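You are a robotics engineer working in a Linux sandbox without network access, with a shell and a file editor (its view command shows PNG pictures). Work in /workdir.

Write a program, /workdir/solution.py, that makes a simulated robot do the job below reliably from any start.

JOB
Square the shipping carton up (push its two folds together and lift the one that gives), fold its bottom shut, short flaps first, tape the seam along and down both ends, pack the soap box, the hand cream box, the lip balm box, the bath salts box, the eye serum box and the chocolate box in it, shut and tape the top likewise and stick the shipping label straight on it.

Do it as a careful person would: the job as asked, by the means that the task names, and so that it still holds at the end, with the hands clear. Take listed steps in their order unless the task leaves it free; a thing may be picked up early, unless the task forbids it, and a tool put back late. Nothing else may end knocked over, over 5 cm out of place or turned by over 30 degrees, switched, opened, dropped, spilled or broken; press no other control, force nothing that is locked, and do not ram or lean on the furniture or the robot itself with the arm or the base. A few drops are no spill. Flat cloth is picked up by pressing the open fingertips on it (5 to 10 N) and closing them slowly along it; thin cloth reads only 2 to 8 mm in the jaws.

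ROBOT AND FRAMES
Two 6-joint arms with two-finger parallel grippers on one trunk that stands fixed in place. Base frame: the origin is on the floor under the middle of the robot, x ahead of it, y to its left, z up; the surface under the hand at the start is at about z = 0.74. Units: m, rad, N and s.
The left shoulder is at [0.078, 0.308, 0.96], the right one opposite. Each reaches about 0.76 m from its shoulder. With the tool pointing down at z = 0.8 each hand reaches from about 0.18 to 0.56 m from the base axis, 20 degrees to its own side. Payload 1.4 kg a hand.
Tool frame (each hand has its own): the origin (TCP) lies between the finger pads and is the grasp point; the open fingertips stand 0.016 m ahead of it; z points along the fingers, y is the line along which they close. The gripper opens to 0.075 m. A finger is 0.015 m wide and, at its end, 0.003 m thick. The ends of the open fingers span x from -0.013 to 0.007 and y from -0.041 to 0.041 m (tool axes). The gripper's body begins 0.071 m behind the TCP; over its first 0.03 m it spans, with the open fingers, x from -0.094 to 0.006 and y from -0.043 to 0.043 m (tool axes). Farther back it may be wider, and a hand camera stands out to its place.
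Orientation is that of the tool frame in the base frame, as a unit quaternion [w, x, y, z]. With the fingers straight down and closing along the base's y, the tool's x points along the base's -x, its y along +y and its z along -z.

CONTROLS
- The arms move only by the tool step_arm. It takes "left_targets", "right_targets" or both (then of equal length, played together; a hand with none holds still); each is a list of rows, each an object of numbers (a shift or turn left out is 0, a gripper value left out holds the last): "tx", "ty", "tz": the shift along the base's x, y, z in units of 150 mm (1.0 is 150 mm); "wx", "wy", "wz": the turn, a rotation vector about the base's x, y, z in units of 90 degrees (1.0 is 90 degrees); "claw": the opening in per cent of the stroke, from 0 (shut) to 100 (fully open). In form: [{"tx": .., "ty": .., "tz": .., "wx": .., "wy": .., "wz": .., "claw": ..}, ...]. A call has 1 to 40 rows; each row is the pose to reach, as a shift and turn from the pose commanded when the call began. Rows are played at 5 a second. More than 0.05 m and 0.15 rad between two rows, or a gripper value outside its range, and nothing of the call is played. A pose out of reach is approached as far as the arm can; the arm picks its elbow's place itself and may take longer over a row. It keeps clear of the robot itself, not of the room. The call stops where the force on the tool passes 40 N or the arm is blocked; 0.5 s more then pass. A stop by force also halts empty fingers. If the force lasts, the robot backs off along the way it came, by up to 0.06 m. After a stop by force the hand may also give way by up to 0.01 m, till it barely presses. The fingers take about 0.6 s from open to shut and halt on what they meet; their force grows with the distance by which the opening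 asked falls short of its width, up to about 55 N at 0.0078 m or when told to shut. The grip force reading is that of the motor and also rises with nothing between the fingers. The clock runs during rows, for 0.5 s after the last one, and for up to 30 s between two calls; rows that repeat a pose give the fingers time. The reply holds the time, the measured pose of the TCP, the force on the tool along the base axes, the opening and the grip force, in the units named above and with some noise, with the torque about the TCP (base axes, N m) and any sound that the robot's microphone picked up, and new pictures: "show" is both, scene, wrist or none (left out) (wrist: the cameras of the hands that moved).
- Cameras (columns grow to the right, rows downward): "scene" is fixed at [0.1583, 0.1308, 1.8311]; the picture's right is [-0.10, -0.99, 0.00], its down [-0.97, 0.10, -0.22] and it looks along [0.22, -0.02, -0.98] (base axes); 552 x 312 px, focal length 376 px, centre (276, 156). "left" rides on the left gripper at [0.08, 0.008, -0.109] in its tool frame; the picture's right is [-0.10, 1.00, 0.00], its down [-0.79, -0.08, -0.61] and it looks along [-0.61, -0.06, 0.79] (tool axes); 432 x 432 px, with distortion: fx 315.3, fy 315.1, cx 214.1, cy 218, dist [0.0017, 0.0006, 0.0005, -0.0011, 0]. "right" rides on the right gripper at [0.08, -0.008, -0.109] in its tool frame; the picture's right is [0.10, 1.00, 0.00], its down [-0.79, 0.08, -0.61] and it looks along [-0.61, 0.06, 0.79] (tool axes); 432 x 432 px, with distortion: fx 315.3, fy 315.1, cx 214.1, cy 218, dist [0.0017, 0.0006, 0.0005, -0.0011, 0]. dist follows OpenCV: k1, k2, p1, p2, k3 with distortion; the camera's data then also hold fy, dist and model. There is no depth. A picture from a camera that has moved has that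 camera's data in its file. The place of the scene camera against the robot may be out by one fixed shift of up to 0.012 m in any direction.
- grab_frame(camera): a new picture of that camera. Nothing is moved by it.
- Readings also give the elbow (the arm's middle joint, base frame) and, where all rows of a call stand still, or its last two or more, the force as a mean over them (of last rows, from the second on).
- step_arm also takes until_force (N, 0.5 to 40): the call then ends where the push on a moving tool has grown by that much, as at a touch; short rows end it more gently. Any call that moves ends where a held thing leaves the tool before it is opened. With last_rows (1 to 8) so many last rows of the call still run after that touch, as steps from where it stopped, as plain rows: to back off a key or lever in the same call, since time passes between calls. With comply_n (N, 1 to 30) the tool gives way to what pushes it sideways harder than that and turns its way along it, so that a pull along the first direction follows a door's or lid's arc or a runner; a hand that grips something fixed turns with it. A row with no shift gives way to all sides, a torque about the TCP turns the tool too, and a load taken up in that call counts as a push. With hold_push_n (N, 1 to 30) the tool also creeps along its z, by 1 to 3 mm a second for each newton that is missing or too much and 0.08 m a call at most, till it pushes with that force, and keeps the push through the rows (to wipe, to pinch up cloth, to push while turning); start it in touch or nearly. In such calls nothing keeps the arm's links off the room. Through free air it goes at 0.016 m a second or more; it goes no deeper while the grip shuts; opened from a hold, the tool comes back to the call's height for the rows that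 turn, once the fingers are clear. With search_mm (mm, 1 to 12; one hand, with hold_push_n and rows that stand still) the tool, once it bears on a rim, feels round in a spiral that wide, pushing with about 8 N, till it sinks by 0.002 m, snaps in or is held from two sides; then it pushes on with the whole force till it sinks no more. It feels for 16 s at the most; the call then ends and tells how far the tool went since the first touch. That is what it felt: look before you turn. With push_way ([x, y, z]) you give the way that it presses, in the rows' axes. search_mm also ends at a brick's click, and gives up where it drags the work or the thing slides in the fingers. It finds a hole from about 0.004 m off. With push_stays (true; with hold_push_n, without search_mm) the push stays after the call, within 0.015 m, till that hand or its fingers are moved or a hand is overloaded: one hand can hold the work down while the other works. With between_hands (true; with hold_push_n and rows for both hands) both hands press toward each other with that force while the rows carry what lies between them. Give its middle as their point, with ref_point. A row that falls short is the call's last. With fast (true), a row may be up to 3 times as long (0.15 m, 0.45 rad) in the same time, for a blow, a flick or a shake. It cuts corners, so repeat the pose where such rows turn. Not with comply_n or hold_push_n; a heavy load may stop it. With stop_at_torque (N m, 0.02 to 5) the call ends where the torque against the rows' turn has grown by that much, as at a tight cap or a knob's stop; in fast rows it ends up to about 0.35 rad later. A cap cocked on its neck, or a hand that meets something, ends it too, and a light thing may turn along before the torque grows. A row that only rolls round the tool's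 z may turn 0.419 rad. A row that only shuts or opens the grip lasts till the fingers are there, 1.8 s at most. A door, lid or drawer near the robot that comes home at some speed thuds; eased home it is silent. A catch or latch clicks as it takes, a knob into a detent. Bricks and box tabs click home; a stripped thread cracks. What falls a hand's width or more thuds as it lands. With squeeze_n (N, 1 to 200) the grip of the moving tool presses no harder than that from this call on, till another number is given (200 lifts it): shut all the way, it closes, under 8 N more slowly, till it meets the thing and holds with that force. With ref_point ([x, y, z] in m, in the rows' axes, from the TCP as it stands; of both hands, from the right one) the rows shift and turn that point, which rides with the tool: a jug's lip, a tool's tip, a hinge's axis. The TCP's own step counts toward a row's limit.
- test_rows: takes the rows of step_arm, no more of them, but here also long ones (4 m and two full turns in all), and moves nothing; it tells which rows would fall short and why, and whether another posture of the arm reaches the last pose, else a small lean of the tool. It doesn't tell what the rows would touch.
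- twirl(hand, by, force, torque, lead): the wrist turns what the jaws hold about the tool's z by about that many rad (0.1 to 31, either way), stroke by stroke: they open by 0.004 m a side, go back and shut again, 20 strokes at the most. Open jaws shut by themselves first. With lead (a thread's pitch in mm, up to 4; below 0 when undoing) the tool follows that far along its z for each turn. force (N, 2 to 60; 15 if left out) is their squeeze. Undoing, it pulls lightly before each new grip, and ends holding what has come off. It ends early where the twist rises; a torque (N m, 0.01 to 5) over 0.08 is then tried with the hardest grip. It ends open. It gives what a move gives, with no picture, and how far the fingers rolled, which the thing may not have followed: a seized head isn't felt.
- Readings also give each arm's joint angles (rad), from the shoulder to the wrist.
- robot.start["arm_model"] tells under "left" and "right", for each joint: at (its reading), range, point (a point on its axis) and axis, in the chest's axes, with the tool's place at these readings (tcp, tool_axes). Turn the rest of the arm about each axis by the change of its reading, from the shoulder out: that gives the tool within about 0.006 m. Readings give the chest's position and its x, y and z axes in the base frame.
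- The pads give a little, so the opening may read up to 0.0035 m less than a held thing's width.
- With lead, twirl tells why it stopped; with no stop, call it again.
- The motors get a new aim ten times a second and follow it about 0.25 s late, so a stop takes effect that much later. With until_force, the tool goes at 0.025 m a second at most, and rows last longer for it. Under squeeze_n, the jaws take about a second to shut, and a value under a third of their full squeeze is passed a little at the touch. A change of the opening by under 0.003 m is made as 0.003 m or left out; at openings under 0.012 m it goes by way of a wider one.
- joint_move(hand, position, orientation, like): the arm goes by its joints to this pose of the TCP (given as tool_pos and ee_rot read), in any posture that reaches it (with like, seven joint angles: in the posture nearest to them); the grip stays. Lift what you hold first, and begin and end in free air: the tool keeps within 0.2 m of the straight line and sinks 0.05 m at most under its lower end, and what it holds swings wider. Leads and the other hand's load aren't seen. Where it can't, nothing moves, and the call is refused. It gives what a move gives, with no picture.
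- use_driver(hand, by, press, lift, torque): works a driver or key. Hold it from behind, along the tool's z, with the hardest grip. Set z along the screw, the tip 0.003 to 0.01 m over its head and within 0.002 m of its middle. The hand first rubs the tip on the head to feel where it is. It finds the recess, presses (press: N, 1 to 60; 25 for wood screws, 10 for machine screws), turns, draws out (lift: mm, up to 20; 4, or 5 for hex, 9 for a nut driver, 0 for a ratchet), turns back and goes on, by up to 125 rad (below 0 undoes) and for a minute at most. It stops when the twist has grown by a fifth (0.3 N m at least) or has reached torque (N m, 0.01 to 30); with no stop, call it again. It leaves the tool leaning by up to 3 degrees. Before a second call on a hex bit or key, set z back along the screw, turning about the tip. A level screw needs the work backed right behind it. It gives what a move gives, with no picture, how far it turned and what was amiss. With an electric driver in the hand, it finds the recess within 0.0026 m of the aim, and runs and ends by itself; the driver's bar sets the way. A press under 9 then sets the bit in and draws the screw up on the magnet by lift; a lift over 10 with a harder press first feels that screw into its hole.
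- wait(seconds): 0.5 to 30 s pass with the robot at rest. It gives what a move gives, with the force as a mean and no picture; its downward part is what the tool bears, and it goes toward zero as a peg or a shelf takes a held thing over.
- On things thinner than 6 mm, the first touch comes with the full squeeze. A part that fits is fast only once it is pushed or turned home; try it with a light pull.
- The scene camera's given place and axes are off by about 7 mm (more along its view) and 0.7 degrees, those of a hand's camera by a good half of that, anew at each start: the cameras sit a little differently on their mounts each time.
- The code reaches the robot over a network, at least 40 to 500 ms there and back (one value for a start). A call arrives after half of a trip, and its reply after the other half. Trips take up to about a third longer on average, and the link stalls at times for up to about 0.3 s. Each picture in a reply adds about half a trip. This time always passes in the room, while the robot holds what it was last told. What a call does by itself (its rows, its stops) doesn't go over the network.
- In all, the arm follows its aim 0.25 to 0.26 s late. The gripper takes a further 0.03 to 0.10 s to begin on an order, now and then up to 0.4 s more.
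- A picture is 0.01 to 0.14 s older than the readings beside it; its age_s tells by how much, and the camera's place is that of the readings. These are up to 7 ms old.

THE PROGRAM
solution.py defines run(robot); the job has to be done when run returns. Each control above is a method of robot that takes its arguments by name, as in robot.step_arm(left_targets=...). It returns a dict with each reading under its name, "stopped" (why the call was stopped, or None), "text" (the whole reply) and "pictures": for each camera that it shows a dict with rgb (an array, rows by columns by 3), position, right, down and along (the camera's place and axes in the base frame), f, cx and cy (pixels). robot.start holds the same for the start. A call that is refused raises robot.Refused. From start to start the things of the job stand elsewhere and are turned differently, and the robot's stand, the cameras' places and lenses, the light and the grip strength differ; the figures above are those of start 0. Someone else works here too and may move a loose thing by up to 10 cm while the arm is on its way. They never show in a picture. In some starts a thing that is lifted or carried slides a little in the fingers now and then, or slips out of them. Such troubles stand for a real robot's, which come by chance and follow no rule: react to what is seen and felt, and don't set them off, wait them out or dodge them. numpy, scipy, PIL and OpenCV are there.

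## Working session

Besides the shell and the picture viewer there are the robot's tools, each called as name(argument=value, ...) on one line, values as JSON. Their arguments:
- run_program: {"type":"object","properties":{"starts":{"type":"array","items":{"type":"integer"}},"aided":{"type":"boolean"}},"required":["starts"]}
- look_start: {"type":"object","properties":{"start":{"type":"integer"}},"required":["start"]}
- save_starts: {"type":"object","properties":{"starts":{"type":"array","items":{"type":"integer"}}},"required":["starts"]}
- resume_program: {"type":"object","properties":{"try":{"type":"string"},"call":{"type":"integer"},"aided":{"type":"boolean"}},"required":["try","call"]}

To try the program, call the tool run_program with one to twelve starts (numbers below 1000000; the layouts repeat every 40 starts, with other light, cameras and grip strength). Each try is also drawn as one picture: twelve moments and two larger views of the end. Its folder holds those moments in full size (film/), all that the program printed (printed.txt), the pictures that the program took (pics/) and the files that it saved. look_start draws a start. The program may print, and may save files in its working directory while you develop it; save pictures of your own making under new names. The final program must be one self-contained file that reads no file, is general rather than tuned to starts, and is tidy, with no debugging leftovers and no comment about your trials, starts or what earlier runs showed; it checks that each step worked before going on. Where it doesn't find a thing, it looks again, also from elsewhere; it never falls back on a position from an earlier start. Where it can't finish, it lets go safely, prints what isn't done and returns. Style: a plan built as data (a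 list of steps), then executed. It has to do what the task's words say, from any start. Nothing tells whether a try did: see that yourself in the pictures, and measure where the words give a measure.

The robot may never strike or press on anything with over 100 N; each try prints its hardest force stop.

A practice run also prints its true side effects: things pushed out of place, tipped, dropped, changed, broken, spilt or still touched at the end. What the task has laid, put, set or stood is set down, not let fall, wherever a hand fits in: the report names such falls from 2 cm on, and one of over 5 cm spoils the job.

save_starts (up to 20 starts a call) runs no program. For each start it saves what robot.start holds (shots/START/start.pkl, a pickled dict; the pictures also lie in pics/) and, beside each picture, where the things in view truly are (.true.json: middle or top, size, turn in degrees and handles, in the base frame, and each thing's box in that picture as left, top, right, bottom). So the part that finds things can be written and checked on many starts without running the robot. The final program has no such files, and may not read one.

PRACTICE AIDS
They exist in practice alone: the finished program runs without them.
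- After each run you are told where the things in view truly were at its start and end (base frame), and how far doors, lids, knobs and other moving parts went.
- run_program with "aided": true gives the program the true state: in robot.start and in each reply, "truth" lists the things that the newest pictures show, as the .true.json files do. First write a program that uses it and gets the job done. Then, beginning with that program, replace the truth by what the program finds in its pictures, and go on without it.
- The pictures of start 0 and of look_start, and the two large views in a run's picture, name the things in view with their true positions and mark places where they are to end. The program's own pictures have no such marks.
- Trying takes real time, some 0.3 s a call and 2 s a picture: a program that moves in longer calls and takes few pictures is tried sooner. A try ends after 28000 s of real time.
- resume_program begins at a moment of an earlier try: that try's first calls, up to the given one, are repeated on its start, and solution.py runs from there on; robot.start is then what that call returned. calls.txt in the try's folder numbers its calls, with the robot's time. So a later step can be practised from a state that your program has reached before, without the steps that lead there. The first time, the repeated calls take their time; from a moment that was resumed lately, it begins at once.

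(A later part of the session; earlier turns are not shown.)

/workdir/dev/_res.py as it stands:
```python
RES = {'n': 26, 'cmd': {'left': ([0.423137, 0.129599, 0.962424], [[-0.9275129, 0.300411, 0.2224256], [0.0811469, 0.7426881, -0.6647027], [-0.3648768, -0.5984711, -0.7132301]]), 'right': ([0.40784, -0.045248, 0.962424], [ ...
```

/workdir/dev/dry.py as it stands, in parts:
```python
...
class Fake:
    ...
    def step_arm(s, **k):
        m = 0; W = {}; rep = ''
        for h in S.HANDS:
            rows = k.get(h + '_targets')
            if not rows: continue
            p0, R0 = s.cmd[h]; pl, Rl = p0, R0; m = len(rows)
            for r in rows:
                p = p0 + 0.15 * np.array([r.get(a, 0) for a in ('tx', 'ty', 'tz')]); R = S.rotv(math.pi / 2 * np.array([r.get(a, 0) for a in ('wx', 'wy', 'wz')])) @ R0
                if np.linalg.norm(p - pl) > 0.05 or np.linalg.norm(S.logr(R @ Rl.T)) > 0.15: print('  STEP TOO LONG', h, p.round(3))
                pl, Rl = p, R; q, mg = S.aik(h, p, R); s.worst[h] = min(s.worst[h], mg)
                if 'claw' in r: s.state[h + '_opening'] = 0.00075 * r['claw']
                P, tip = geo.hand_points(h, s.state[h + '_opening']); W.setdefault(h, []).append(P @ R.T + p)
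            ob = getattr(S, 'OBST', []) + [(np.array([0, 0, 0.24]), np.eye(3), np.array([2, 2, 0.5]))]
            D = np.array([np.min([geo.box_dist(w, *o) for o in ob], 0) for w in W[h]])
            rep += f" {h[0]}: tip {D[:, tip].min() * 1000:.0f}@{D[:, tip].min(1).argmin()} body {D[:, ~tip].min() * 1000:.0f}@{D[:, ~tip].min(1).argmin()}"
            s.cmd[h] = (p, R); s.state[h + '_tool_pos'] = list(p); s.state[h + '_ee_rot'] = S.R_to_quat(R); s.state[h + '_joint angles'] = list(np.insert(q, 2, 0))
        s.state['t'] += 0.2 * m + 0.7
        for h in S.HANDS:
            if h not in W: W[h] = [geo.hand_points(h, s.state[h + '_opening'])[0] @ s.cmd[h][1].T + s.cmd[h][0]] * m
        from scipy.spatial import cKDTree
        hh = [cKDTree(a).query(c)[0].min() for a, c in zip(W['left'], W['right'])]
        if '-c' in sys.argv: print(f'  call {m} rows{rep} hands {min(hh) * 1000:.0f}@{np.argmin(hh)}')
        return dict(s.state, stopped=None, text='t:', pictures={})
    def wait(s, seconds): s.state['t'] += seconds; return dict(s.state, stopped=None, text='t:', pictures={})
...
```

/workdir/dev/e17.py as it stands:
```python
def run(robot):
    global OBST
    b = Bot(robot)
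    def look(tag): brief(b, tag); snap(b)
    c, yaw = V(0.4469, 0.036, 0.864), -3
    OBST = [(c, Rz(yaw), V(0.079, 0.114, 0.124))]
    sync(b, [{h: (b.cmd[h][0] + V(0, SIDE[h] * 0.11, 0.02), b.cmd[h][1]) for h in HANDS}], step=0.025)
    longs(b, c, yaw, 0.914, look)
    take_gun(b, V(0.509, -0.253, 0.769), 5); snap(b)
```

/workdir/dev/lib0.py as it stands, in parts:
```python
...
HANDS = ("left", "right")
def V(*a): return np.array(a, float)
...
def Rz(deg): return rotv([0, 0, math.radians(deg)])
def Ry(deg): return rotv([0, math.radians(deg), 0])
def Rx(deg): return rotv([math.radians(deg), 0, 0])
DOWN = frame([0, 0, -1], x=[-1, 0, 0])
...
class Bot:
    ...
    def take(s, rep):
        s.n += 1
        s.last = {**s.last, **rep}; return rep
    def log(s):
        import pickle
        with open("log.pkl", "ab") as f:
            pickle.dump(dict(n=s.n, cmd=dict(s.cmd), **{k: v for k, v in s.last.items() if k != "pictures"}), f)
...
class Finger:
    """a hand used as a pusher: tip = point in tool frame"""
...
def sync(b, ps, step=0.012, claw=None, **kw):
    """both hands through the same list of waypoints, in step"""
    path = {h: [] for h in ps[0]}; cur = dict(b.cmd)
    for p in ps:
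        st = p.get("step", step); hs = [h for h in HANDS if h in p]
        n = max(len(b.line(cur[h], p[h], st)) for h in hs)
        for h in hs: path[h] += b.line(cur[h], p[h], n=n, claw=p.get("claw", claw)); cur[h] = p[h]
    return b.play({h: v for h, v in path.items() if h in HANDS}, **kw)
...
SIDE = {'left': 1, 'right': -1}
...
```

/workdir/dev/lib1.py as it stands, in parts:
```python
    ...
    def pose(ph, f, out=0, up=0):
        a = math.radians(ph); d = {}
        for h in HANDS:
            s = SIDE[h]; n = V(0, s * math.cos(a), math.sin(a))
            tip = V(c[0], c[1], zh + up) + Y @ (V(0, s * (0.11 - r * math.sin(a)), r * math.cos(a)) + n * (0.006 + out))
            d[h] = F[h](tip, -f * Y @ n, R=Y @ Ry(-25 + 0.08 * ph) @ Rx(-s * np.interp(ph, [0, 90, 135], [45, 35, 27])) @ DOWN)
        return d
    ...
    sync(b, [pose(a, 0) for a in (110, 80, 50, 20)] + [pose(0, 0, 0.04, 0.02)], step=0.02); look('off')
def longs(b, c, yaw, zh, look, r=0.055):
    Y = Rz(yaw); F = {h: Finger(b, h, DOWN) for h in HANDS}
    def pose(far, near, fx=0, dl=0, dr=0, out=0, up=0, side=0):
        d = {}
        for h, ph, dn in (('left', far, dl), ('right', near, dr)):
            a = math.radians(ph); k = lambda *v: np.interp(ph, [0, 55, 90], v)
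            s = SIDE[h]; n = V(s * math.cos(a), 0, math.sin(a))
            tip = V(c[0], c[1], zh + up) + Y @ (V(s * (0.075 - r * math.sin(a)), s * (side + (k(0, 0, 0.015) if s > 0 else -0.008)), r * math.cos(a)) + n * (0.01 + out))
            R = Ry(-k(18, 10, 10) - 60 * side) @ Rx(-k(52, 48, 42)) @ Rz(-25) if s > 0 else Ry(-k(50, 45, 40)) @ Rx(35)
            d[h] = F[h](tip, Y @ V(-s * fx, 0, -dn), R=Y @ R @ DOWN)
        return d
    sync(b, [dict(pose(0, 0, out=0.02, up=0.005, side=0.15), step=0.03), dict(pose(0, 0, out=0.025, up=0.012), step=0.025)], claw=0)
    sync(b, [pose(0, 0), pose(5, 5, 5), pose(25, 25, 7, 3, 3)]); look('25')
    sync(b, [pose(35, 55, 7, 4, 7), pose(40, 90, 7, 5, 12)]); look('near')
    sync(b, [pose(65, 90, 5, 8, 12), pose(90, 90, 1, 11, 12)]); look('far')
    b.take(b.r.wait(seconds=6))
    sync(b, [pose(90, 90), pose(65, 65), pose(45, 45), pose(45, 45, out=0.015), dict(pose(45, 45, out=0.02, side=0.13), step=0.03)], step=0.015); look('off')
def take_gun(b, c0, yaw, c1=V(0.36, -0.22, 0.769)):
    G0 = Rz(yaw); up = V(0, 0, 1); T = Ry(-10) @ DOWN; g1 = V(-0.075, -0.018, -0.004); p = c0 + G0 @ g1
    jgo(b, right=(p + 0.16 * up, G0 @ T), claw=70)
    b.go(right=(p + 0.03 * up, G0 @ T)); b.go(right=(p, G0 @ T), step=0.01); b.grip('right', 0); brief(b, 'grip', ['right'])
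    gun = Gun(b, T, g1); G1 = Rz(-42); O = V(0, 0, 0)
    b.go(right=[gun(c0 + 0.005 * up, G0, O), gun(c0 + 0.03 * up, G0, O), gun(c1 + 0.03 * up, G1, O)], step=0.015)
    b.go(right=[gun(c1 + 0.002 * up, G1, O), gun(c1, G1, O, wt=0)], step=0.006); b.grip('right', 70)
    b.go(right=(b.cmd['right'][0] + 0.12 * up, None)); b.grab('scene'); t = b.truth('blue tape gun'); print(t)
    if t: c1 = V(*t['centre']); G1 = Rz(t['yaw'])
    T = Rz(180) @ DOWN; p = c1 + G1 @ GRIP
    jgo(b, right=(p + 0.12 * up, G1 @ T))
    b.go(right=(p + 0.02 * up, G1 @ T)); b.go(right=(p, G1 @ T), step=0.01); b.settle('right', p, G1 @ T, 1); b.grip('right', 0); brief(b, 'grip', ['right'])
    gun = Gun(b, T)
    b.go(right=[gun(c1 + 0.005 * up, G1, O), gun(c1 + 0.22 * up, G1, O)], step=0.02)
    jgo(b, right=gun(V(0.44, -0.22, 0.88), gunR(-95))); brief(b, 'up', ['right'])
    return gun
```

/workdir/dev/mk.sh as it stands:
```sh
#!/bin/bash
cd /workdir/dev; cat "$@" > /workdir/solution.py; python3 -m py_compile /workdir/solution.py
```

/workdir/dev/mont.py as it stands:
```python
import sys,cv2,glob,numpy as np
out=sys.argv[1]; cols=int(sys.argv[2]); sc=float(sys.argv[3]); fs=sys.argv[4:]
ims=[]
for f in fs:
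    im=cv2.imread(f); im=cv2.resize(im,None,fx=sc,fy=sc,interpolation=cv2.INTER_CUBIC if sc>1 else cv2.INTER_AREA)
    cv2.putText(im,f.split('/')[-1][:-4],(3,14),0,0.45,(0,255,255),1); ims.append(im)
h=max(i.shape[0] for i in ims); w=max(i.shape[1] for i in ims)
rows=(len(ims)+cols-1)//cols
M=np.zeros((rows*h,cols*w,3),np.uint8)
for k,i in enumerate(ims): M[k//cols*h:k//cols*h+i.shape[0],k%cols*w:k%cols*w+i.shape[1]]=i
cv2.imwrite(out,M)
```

View /tmp/m.png

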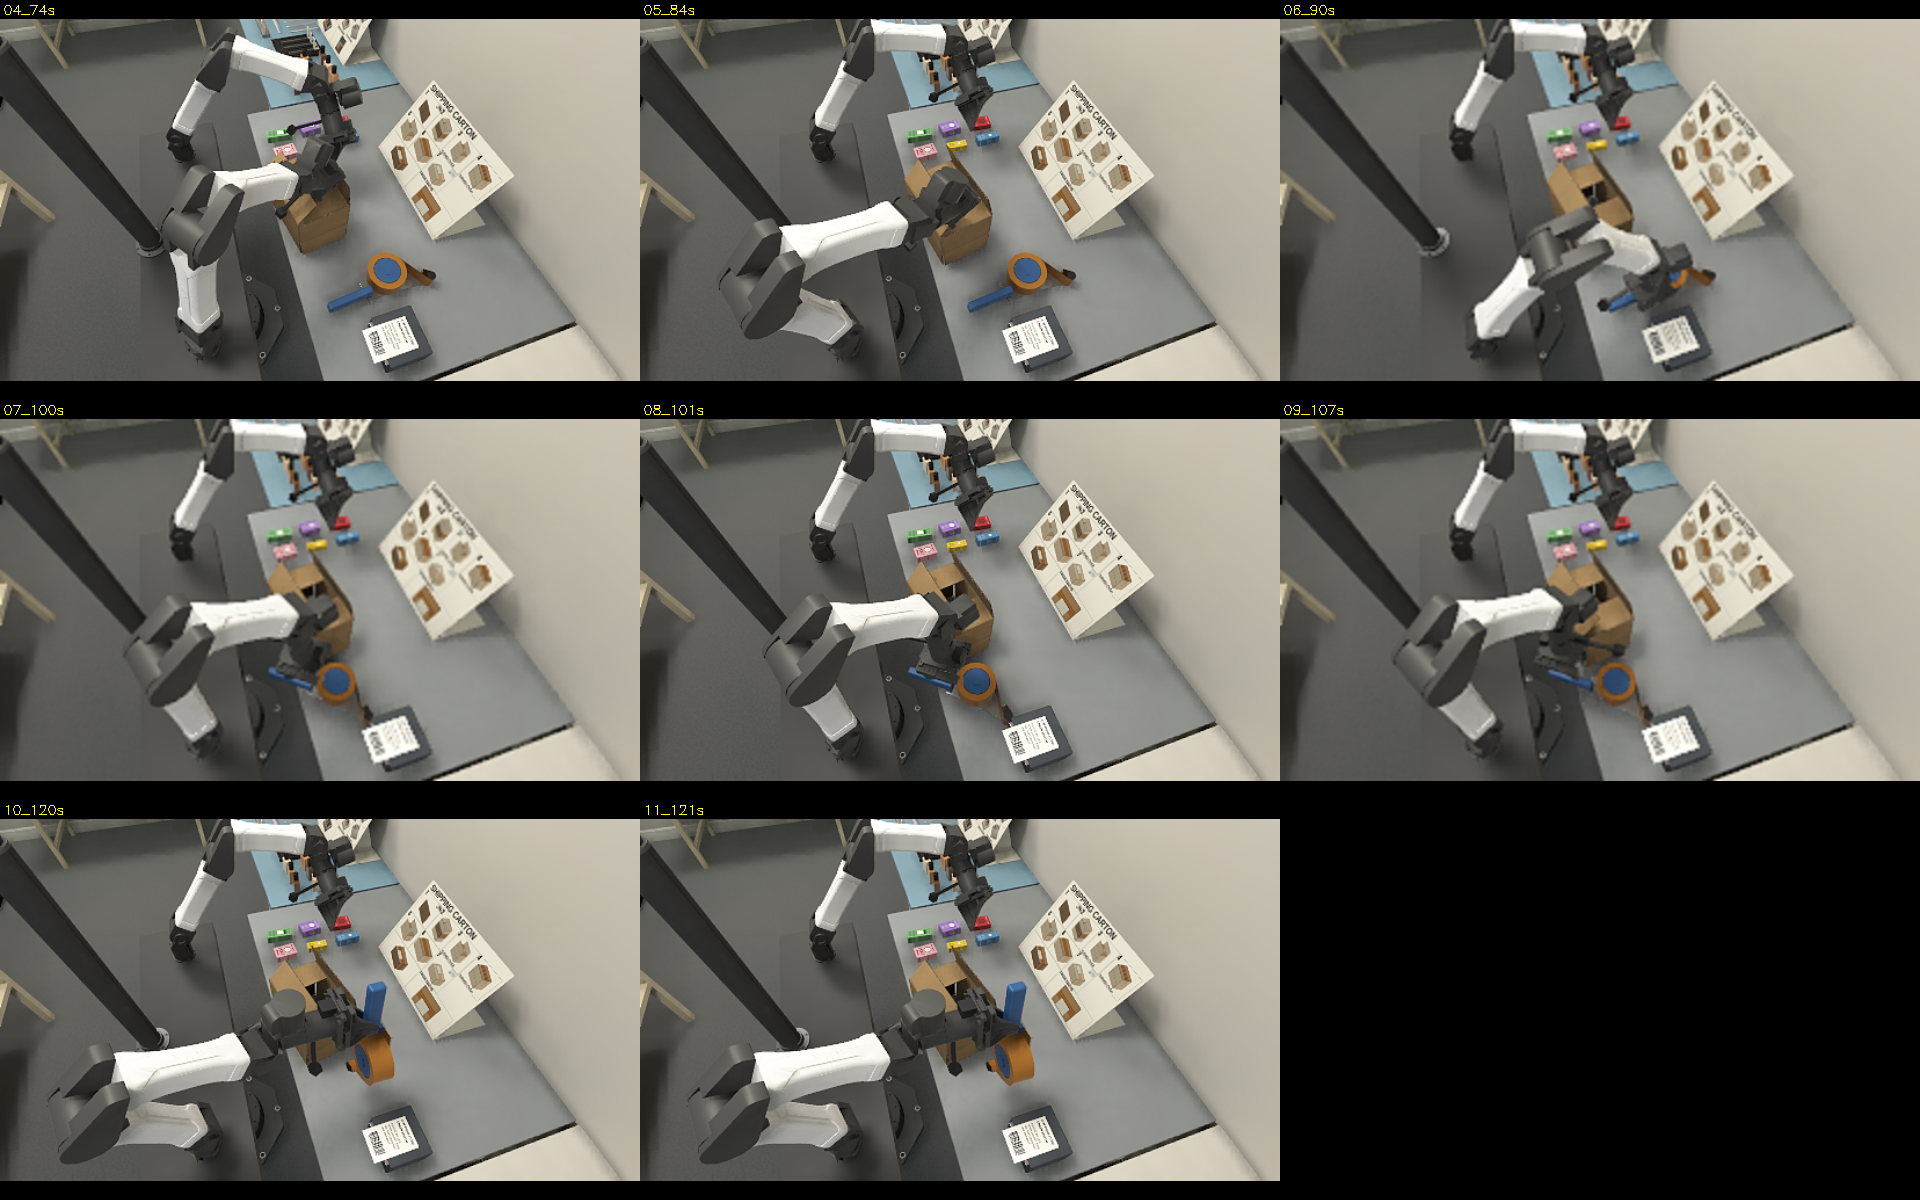

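```bash
cd /workdir/dev; python3 - <<'EOF'
s=open('lib1.py').read()
i=s.index("    sync(b, [pose(0, 0), pose(5, 5, 5)"); j=s.index('def take_gun')
s=s[:i]+'''    sync(b, [pose(0, 0), pose(5, 5, 5), pose(22, 25, 7.5, 2, 3)]); look('25')
    sync(b, [pose(22, 55, 5, 2, 7)]); look('55')
    sync(b, [pose(20, 88, 1, 1, 8), pose(20, 88, 1, 1, 14)]); look('near')
    sync(b, [pose(25, 88, 4, 2, 14), pose(50, 88, 5, 5, 14)]); look('50')
    sync(b, [pose(70, 88, 3, 7, 14), pose(88, 88, 0, 11, 12)]); look('far')
    b.take(b.r.wait(seconds=6))
    sync(b, [pose(88, 88), pose(88, 88, up=0.07), dict(pose(88, 88, up=0.075, side=0.13), step=0.03)], step=0.012); look('off')
'''+s[j:]
s=s.replace("tip = V(c[0], c[1], zh + up) + Y @ (V(s * (0.075 - r * math.sin(a)), s * (side + (k(0, 0, 0.015)","r = k(0.058, 0.054, 0.05)\n            tip = V(c[0], c[1], zh + up) + Y @ (V(s * (0.075 - r * math.sin(a)), s * (side + (k(0, 0, 0.015)")
open('lib1.py','w').write(s)
EOF
sed -i '/take_gun/d' e17.py
./mk.sh _res.py lib0.py lib1.py e17.py;  python3 dry.py 41 26 -q -c
```

```text
  call 5 rows l: tip -13@0 body -2@0 r: tip -22@0 body -11@0 hands 194@0
  call 12 rows l: tip 15@6 body 13@7 r: tip 21@6 body 31@6 hands 145@11
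  call 9 rows l: tip -36@8 body -24@8 r: tip -28@8 body -17@8 hands 38@8
  call 5 rows l: tip -36@4 body -25@4 r: tip -55@4 body -44@4 hands 40@0
  call 9 rows l: tip -35@0 body -23@0 r: tip -54@0 body -57@3 hands 63@0
  call 6 rows l: tip -63@5 body -50@5 r: tip -44@5 body -56@4 hands 54@3
  call 6 rows l: tip -79@4 body -73@4 r: tip -40@0 body -55@0 hands 61@0
  call 20 rows l: tip -76@0 body -74@2 r: tip -59@7 body -55@5 hands 36@13
dry: t 84 worst margin {'left': 0.01, 'right': np.float64(0.57)}
```

resume_program(try="041_start13", call=26, aided=true)

```text
start 13: the program ran to its end; ended at 88 s after 15 calls; force stops 0; side effects: none; picture: runs/044_start13/film.png
truly, at the start (base frame, m): shipping carton middle [0.485, 0.11, 0.742], turned -90.0 degrees; soap box middle [0.39, 0.31, 0.754], turned -86.0 degrees; shipping carton inside top [0.443, 0.11, 0.818], turned -90.0 degrees; hand cream box middle [0.39, 0.405, 0.755], turned -95.0 degrees; lip balm box middle [0.512, 0.31, 0.752], turned -93.0 degrees; bath salts box middle [0.512, 0.405, 0.756], turned -84.0 degrees; eye serum box middle [0.634, 0.31, 0.756], turned -88.0 degrees; chocolate box middle [0.634, 0.405, 0.751], turned -94.0 degrees; shipping label middle [0.47, -0.41, 0.815], turned -90.0 degrees; shipping carton back bottom flap middle [0.399, -0.04, 0.751], turned to 0.0 degrees (shut 90.0, open 0.0); shipping carton front bottom flap middle [0.399, 0.11, 0.742], turned to 0.0 degrees (shut 90.0, open 0.0); shipping carton left bottom flap middle [0.403, 0.145, 0.748], turned to 0.0 degrees (shut 90.0, open 0.0); shipping carton back wall middle [0.485, -0.04, 0.751], turned to 178.0 degrees (shut 90.0, open 0.0); shipping carton left wall middle [0.485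, 0.145, 0.748], turned to 2.0 degrees (shut 90.0, open 0.0); shipping carton back top flap middle [0.571, -0.04, 0.751], turned to 0.0 degrees (shut 90.0, open 0.0); shipping carton front top flap middle [0.571, 0.11, 0.742], turned to 0.0 degrees (shut 90.0, open 0.0)
truly, at the end (base frame, m): shipping carton middle [0.303, 0.011, 0.864], turned -77.0 degrees; soap box middle [0.39, 0.31, 0.754], turned -86.0 degrees; shipping carton inside top [0.378, 0.028, 0.906], turned -77.0 degrees; hand cream box middle [0.39, 0.405, 0.755], turned -95.0 degrees; lip balm box middle [0.512, 0.31, 0.752], turned -93.0 degrees; bath salts box middle [0.512, 0.405, 0.756], turned -84.0 degrees; eye serum box middle [0.634, 0.31, 0.756], turned -88.0 degrees; chocolate box middle [0.634, 0.405, 0.751], turned -94.0 degrees; shipping label middle [0.47, -0.41, 0.815], turned -90.0 degrees; shipping carton right bottom flap middle [0.397, -0.046, 0.91], turned to 87.4 degrees (shut 90.0, open 0.0); shipping carton right wall middle [0.404, -0.084, 0.864], turned to 87.4 degrees (shut 90.0, open 0.0); shipping carton back bottom flap middle [0.45, 0.038, 0.95], turned to 6.4 degrees (shut 90.0, open 0.0); shipping carton front bottom flap middle [0.333, 0.018, 0.935], turned to 53.1 degrees (shut 90.0, open 0.0); shipping carton left bottom flap middle [0.361, 0.097, 0.909], turned to 88.8 degrees (shut 90.0, open 0.0); shipping carton left wall middle [0.354, 0.134, 0.864], turned to 87.4 degrees (shut 90.0, open 0.0); shipping carton back wall middle [0.454, 0.039, 0.864], turned to 92.6 degrees (shut 90.0, open 0.0)
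truly, parts that move: shipping carton back bottom flap turns from 90 (shut) to 0 (open) degrees: 0 at the start, -1.2 to 24.5 on the way, 6.4 at the end; shipping carton front bottom flap turns from 90 (shut) to 0 (open) degrees: 0 at the start, 0 to 90.3 on the way, 53.1 at the end; shipping carton left bottom flap turns from 90 (shut) to 0 (open) degrees: 0 at the start, 0 to 90 on the way, 88.8 at the end; shipping carton back wall turns from 90 (shut) to 0 (open) degrees: 178 at the start, 90.5 to 178 on the way, 92.6 at the end; shipping carton left wall turns from 90 (shut) to 0 (open) degrees: 2 at the start, 2 to 89.5 on the way, 87.4 at the end; shipping carton back top flap turns from 90 (shut) to 0 (open) degrees: 0 at the start, -1.3 to 0 on the way, -1.3 at the end; shipping carton front top flap turns from 90 (shut) to 0 (open) degrees: 0 at the start, -0.2 to 6.3 on the way, 6.3 at the end; shipping carton right bottom flap turns from 90 (shut) to 0 (open) degrees: 84.9 at the start, 84.9 to 98.3 on the way, 87.4 at the end
[29] 25 t=68 | l [0.505 0.045 0.981] e[41  4 14] r[ -2 -11   1] F[ 8 -1  2] op0 | r [0.377 0.035 0.977] e[-27  18   2] r[2 3 5] F[-9 -0  2] op0
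[30] : C[0.374, 0.04, 0.864] yaw -92.0 tilt 90 Bb=24.5 Bw=90.9 Fb=26.4 Ft=-0 Lb=85.3 Lw=89.1 Rb=85 Rw=89.1
[31] 55 t=70 | l [0.507 0.046 0.981] e[28  3 14] r[-2 -7  1] F[5 0 3] op0 | r [0.397 0.034 0.96 ] e[-6 28 38] r[ 7 -2  4] F[-7 -2  7] op0
[32] : C[0.374, 0.039, 0.864] yaw -92.0 tilt 90 Bb=24.4 Bw=90.5 Fb=58.8 Ft=-0.2 Lb=87.9 Lw=89.5 Rb=87.4 Rw=89.5
[33] near t=73 | l [0.513 0.046 0.983] e[9 0 9] r[-1 -3  0] F[2 1 2] op0 | r [0.413 0.034 0.936] e[51 53 90] r[ 16 -15   0] F[-1 -1 13] op0
[34] : C[0.371, 0.04, 0.864] yaw -92.0 tilt 90 Bb=17.9 Bt=-0.3 Bw=90.5 Fb=90.3 Ft=1.8 Lb=90 Lw=89.5 Rb=90 Rt=-1.3 Rw=89.5
[35] 50 t=75 | l [0.468 0.049 0.948] e[16 -2  8] r[-2 -4  1] F[ 2 -1  2] op0 | r [0.416 0.006 0.901] e[30 28 47] r[ 7 -9  1] F[-2  1  9] op0
[36] : C[0.314, 0.005, 0.864] yaw -80.0 tilt 90 Bb=3.5 Bw=92.6 Fb=90.3 Ft=2 Lb=90 Lt=0 Lw=87.4 Rb=98.1 Rt=-1.3 Rw=87.4
[37] far t=77 | l [0.472 0.069 0.92 ] e[ 15 -13  32] r[-5 -4  1] F[4 0 4] op0 | r [0.405 0.008 0.9  ] e[40 18 45] r[  6 -11  -1] F[-1 -1 10] op0
[38] : C[0.306, 0.002, 0.864] yaw -79.0 tilt 90 Bb=2.1 Bw=92.6 Fb=90.3 Ft=6.2 Lb=90 Lw=87.4 Rb=98.3 Rt=-1.3 Rw=87.4
[40] off t=88 | l [0.478 0.189 1.009] e[ 2 -1 -3] r[0 0 0] F[-2 -0 -2] op0 | r [ 0.406 -0.091  1.01 ] e[ 0  2 -1] r[-0 -0 -0] F[ 2  1 -0] op0
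[41] : C[0.303, 0.011, 0.864] yaw -77.0 tilt 90 Bb=6.4 Bw=92.6 Fb=53.1 Lb=88.8 Lw=87.4 Rb=87.4 Rw=87.4
```

```bash
cd /workdir/dev
python3 - <<'EOF'
s=open('lib1.py').read()
i=s.index("def longs"); j=s.index('def take_gun')
s=s[:i]+'''def longs(b, c, yaw, zh, look):
    Y = Rz(yaw); F = {h: Finger(b, h, DOWN) for h in HANDS}; o = V(c[0], c[1], zh)
    def flap(h, ph, fx=0, dn=0, out=0, up=0, side=0):
        a = math.radians(ph); k = lambda *v: np.interp(ph, [0, 55, 90], v); s = SIDE[h]; n = V(s * math.cos(a), 0, math.sin(a)); r = k(0.058, 0.054, 0.048)
        tip = o + Y @ (V(s * (0.075 - r * math.sin(a)), s * side, up + r * math.cos(a)) + n * (0.01 + out))
        R = Ry(-k(18, 10, 10) - 60 * side) @ Rx(-k(52, 48, 40)) @ Rz(-25) if s > 0 else Ry(-k(50, 45, 35)) @ Rx(k(35, 30, 20))
        return F[h](tip, Y @ V(-s * fx, 0, -dn), R=Y @ R @ DOWN)
    def both(far, near, fx=0, dl=0, dr=0, **k): return dict(left=flap('left', far, fx, dl, **k), right=flap('right', near, fx, dr, **k))
    wall = lambda fx=0, out=0, up=0: F['right'](o + Y @ V(-0.083 - out, 0, up - 0.02), Y @ V(fx, 0, 0), R=Y @ Ry(-45) @ Rx(35) @ Rz(-35) @ DOWN)
    sync(b, [dict(both(0, 0, out=0.02, up=0.005, side=0.15), step=0.03), dict(both(0, 0, out=0.025, up=0.012), step=0.025)], claw=0)
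    sync(b, [both(0, 0), both(5, 5, 5), both(22, 25, 7.5, 2, 3), both(22, 55, 5, 2, 7), both(18, 88, 1, 1, 8), both(15, 88, 0, 0, 10)]); look('near')
    b.take(b.r.wait(seconds=5))
    sync(b, [both(12, 88), both(12, 60), both(12, 45, out=0.005), dict(left=flap('left', 12), right=wall(0, 0.02, 0.05)), dict(left=flap('left', 12), right=wall(0, 0.015)), dict(left=flap('left', 12), right=wall())], step=0.015); look('wall')
    for st in ([(25, 4, 2), (50, 5, 5)], [(70, 3, 7), (88, 0, 10)]):
        sync(b, [dict(left=flap('left', ph, fx, dn), right=wall(fx)) for ph, fx, dn in st]); look(st)
    b.take(b.r.wait(seconds=5))
    sync(b, [dict(left=flap('left', 88), right=wall()), dict(left=flap('left', 65), right=wall(0, 0.015)), dict(left=flap('left', 45, out=0.01), right=wall(0, 0.02, 0.03)), dict(left=flap('left', 45, out=0.02, side=0.13), right=wall(0, 0.03, 0.08), step=0.03)], step=0.012); look('off')
'''+s[j:]
open('lib1.py','w').write(s)
s=open('dry.py').read()
s=s.replace("np.array([2, 2, 0.5]))]","np.array([2, 2, 0.5])), (np.array([0, 0, 0.5]), np.eye(3), np.array([0.18, 0.45, 0.39]))]")
open('dry.py','w').write(s)
EOF
sed -i 's/V(0.079, 0.114, 0.124))\]/V(0.079, 0.114, 0.05))]/' e17.py
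./mk.sh _res.py lib0.py lib1.py e17.py;  python3 dry.py 41 26 -q -c
```

```text
  call 5 rows l: tip 37@0 body 52@0 r: tip 37@0 body 50@0 hands 194@0
  call 12 rows l: tip 64@6 body 73@11 r: tip 66@6 body 69@4 hands 151@11
  call 19 rows l: tip 38@13 body 49@13 r: tip -31@17 body -20@18 hands 42@8
  call 20 rows l: tip 52@0 body 63@0 r: tip -31@0 body -10@0 hands 51@4
  call 8 rows l: tip 11@7 body 24@7 r: tip -12@1 body -2@1 hands 48@7
  call 6 rows l: tip -39@5 body -22@5 r: tip -13@3 body -2@3 hands 50@0
  call 15 rows l: tip -30@0 body -13@0 r: tip -6@0 body -1@0 hands 84@0
dry: t 89 worst margin {'left': 0.01, 'right': np.float64(0.56)}
```

resume_program(try="041_start13", call=26, aided=true)

```text
start 13: the program ran to its end; ended at 94 s after 14 calls; force stops 0; side effects: none; picture: runs/045_start13/film.png
truly, at the start (base frame, m): shipping carton middle [0.485, 0.11, 0.742], turned -90.0 degrees; soap box middle [0.39, 0.31, 0.754], turned -86.0 degrees; shipping carton inside top [0.443, 0.11, 0.818], turned -90.0 degrees; hand cream box middle [0.39, 0.405, 0.755], turned -95.0 degrees; lip balm box middle [0.512, 0.31, 0.752], turned -93.0 degrees; bath salts box middle [0.512, 0.405, 0.756], turned -84.0 degrees; eye serum box middle [0.634, 0.31, 0.756], turned -88.0 degrees; chocolate box middle [0.634, 0.405, 0.751], turned -94.0 degrees; shipping label middle [0.47, -0.41, 0.815], turned -90.0 degrees; shipping carton back bottom flap middle [0.399, -0.04, 0.751], turned to 0.0 degrees (shut 90.0, open 0.0); shipping carton front bottom flap middle [0.399, 0.11, 0.742], turned to 0.0 degrees (shut 90.0, open 0.0); shipping carton left bottom flap middle [0.403, 0.145, 0.748], turned to 0.0 degrees (shut 90.0, open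 0.0); shipping carton back wall middle [0.485, -0.04, 0.751], turned to 178.0 degrees (shut 90.0, open 0.0); shipping carton left wall middle [0.485, 0.145, 0.748], turned to 2.0 degrees (shut 90.0, open 0.0); shipping carton back top flap middle [0.571, -0.04, 0.751], turned to 0.0 degrees (shut 90.0, open 0.0); shipping carton front top flap middle [0.571, 0.11, 0.742], turned to 0.0 degrees (shut 90.0, open 0.0)
truly, at the end (base frame, m): shipping carton middle [0.372, 0.036, 0.864], turned -86.0 degrees; soap box middle [0.39, 0.31, 0.754], turned -86.0 degrees; hand cream box middle [0.39, 0.405, 0.755], turned -95.0 degrees; lip balm box middle [0.512, 0.31, 0.752], turned -93.0 degrees; bath salts box middle [0.512, 0.405, 0.756], turned -84.0 degrees; eye serum box middle [0.634, 0.31, 0.756], turned -88.0 degrees; chocolate box middle [0.634, 0.405, 0.751], turned -94.0 degrees; shipping label middle [0.47, -0.41, 0.815], turned -90.0 degrees; shipping carton front bottom flap middle [0.402, 0.038, 0.936], turned to 52.0 degrees (shut 90.0, open 0.0); shipping carton left bottom flap middle [0.442, 0.113, 0.909], turned to 88.6 degrees (shut 90.0, open 0.0); shipping carton left wall middle [0.44, 0.151, 0.864], turned to 88.0 degrees (shut 90.0, open 0.0); shipping carton back bottom flap middle [0.495, 0.04, 0.936], turned to 52.2 degrees (shut 90.0, open 0.0); shipping carton right bottom flap middle [0.455, -0.034, 0.909], turned to 88.6 degrees (shut 90.0, open 0.0); shipping carton back wall middle [0.525, 0.043, 0.864], turned to 92.0 degrees (shut 90.0, open 0.0); shipping carton right wall middle [0.457, -0.072, 0.864], turned to 88.0 degrees (shut 90.0, open 0.0); shipping carton front top flap middle [0.372, 0.036, 0.778], turned to -0.1 degrees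 (shut 90.0, open 0.0)
truly, parts that move: shipping carton back bottom flap turns from 90 (shut) to 0 (open) degrees: 0 at the start, -1.2 to 90.3 on the way, 52.2 at the end; shipping carton front bottom flap turns from 90 (shut) to 0 (open) degrees: 0 at the start, 0 to 90.3 on the way, 52 at the end; shipping carton left bottom flap turns from 90 (shut) to 0 (open) degrees: 0 at the start, 0 to 90 on the way, 88.6 at the end; shipping carton back wall turns from 90 (shut) to 0 (open) degrees: 178 at the start, 90.5 to 178 on the way, 92 at the end; shipping carton left wall turns from 90 (shut) to 0 (open) degrees: 2 at the start, 2 to 89.5 on the way, 88 at the end; shipping carton back top flap turns from 90 (shut) to 0 (open) degrees: 0 at the start, 0 to 1.1 on the way, 1.1 at the end; shipping carton front top flap turns from 90 (shut) to 0 (open) degrees: 0 at the start, -1 to 1.4 on the way, -0.1 at the end; shipping carton right bottom flap turns from 90 (shut) to 0 (open) degrees: 84.9 at the start, 84.9 to 90 on the way, 88.6 at the end
[29] near t=70 | l [0.52  0.046 0.985] e[6 1 4] r[ 0 -2  0] F[-1 -0 -1] op0 | r [0.403 0.033 0.938] e[27 34 56] r[10 -9  1] F[-2  0 10] op0
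[30] : C[0.372, 0.038, 0.864] yaw -91.0 tilt 90 Bb=12.3 Bw=90.5 Fb=90.3 Ft=1.4 Lb=90 Lw=89.5 Rb=90 Rt=-1.3 Rw=89.5
[32] wall t=81 | l [0.522 0.046 0.982] e[5 1 0] r[ 0 -1  0] F[4 1 0] op0 | r [0.348 0.031 0.905] e[-6 -1  1] r[0 0 1] F[-4 -2  1] op0
[33] : C[0.371, 0.037, 0.864] yaw -89.0 tilt 90 Bb=10.8 Bw=92 Fb=52 Ft=-0.6 Lb=88.6 Lw=88 Rb=85.6 Rw=88
[34] [(25, 4, 2), (50, 5, 5)] t=83 | l [0.496 0.052 0.968] e[44  1 27] r[ -3 -12   1] F[ 6 -1  4] op0 | r [0.354 0.029 0.905] e[-27   4 -15] r[-1  4  5] F[-8 -2  2] op0
[35] : C[0.373, 0.037, 0.864] yaw -86.0 tilt 90 Bb=39.9 Bw=91.1 Fb=52 Ft=-1 Lb=87.9 Lw=88.9 Rb=87.1 Rt=-1.3 Rw=88.9
[36] [(70, 3, 7), (88, 0, 10)] t=85 | l [0.478 0.048 0.932] e[ 19 -17  40] r[-7 -6 -1] F[0 0 8] op0 | r [0.352 0.031 0.904] e[-2 -1  1] r[0 0 0] F[-0  0  0] op0
[37] : C[0.373, 0.037, 0.864] yaw -86.0 tilt 90 Bb=90.3 Bw=91.1 Fb=52 Ft=-0.8 Lb=90 Lt=0 Lw=88.9 Rb=90 Rt=-1.3 Rw=88.9
[39] off t=94 | l [0.511 0.173 0.982] e[ 3 -2 -2] r[0 0 0] F[ 2 -0  2] op0 | r [0.324 0.032 0.981] e[-1 -1 -3] r[-0  0 -0] F[ 0 -0 -2] op0
[40] : C[0.372, 0.036, 0.864] yaw -86.0 tilt 90 Bb=52.2 Bw=92 Fb=52 Ft=-0.1 Lb=88.6 Lw=88 Rb=88.6 Rw=88
```

```bash
cd /workdir
python3 - <<'EOF'
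import pickle,numpy as np
np.set_printoptions(suppress=True,precision=3,linewidth=200)
for run,rng in (('043_start13',(46,53)),('023_start13',(10,19))):
    f=open(f'runs/{run}/log.pkl','rb')
    try:
        while True:
            l=pickle.load(f)
            if rng[0]<=l['n']<=rng[1]: print(run[:3],l['n'],l['cmd']['right'][0],np.array(l['right_tool_pos']),np.array(l['right_joint angles']),l['right_elbow'],l['right_contact_force'])
    except EOFError: pass
EOF
python3 -c "
from PIL import Image
a=Image.open('/workdir/runs/043_start13/film/09_107s.png');print(a.size); a.crop((150,130,450,330)).resize((1200,800),Image.LANCZOS).save('/tmp/m.png')"
```

```text
043 47 [ 0.305 -0.19   0.885] [ 0.306 -0.192  0.884] [ 0.571 -0.002  0.     2.22   0.927  1.576 -1.918] [0.0759, -0.29, 1.2239] [-2.1, -0.3, 0.3]
043 48 [ 0.305 -0.19   0.785] [ 0.318 -0.18   0.795] [ 0.585  0.232  0.     2.393  0.464  1.576 -1.908] [0.127, -0.2561, 1.217] [0.2, -0.6, 3.3]
043 49 [ 0.305 -0.19   0.765] [ 0.324 -0.179  0.781] [ 0.578  0.278  0.     2.417  0.363  1.583 -1.904] [0.1368, -0.2497, 1.214] [-3.1, -2.5, 5.2]
043 50 [ 0.286 -0.201  0.749] [ 0.324 -0.18   0.775] [ 0.576  0.3    0.     2.423  0.337  1.578 -1.911] [0.1419, -0.2471, 1.212] [-5.5, -5.2, 6.4]
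043 51 [ 0.286 -0.201  0.749] [ 0.326 -0.175  0.774] [ 0.579  0.302  0.     2.428  0.312  1.573 -1.929] [0.1421, -0.2461, 1.2118] [-1.3, -0.7, 7.5]
043 52 [ 0.318 -0.191  0.997] [ 0.308 -0.191  0.981] [ 0.572 -0.077  0.     1.897  1.321  1.581 -1.923] [0.0599, -0.3, 1.223] [0.4, -1.6, -5.4]
043 53 [ 0.446 -0.234  1.127] [ 0.446 -0.232  1.087] [ 0.311 -0.407  0.     2.515 -0.546  1.873 -0.091] [-0.021, -0.326, 1.202] [1.6, 0.5, -3.4]
023 11 [ 0.303 -0.191  0.785] [ 0.303 -0.19   0.789] [ 0.581  0.227  0.     2.426  0.483  1.574 -1.911] [0.1259, -0.256, 1.217] [0.4, -0.1, 0.9]
023 12 [ 0.303 -0.191  0.765] [ 0.303 -0.191  0.768] [ 0.579  0.302  0.     2.447  0.389  1.574 -1.915] [0.1429, -0.246, 1.2119] [-1.4, 0.5, 1.0]
023 13 [ 0.304 -0.191  0.762] [ 0.303 -0.191  0.764] [ 0.578  0.319  0.     2.449  0.374  1.574 -1.915] [0.146, -0.244, 1.2109] [0.2, 0.1, 1.6]
023 14 [ 0.304 -0.191  0.762] [ 0.304 -0.191  0.764] [ 0.574  0.318  0.     2.449  0.368  1.571 -1.916] [0.146, -0.244, 1.2109] [-0.5, -0.1, 2.8]
023 16 [ 0.284 -0.092  0.976] [ 0.272 -0.093  0.966] [ 0.925  0.077  0.     1.801  1.258  1.573 -1.576] [0.084, -0.268, 1.2228] [-1.4, -1.6, -5.9]
023 18 [ 0.477 -0.075  1.067] [ 0.473 -0.073  1.04 ] [ 0.754  0.136  0.     2.274 -0.859  2.309 -0.173] [0.1009, -0.2622, 1.2219] [2.0, 2.5, -3.7]
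(640, 400)
```

View /tmp/m.png

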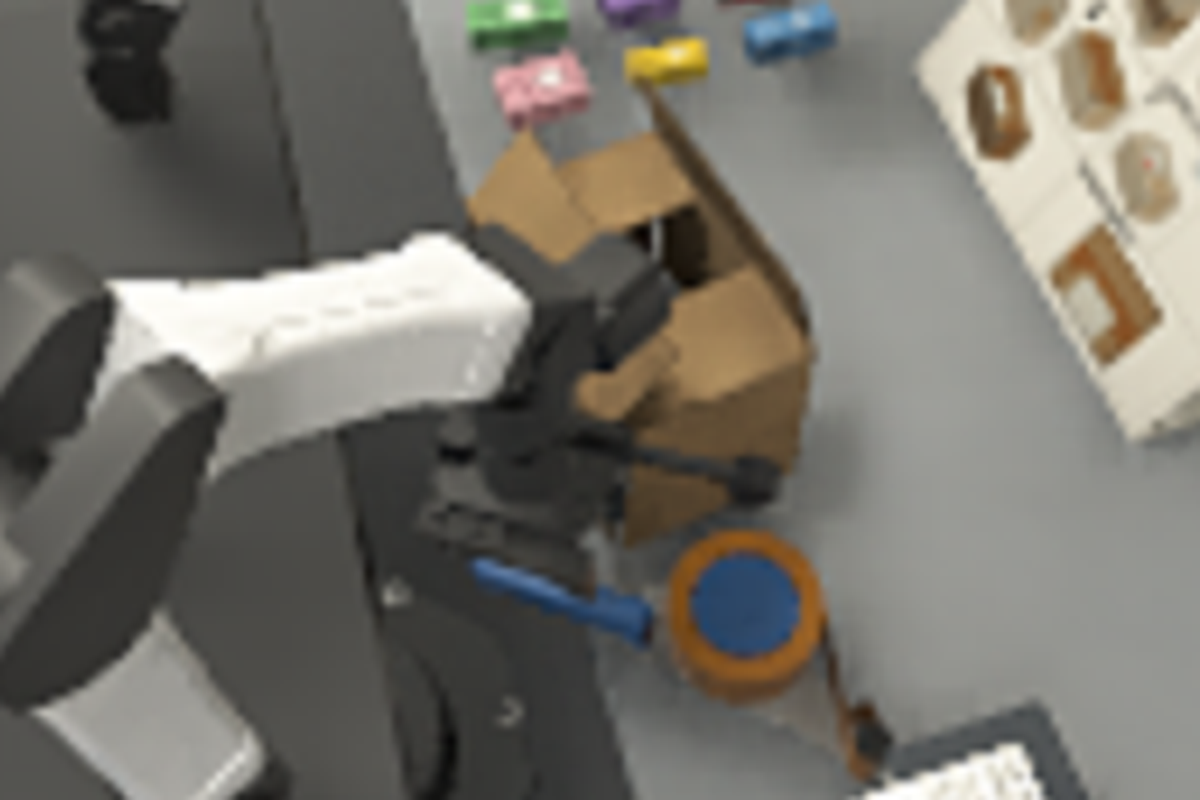

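```bash
cd /workdir; ls runs/023_start13/pics runs/024_start13/pics | grep png | tr '\n' ' '; python3 dev/mont.py /tmp/m.png 3 1.4 runs/023_start13/pics/*left.png runs/024_start13/pics/*left.png 2>&1 | tail -1
```

```text
000_left.png 000_right.png 000_scene.png 010_scene.png 013_right.png 019_right.png 021_right.png 024_right.png 026_left.png 027_scene.png 028_scene.png 030_left.png 032_left.png 035_left.png 037_left.png 039_left.png 042_left.png 044_left.png 046_left.png 049_left.png 051_left.png 053_left.png 056_left.png 057_scene.png 
```

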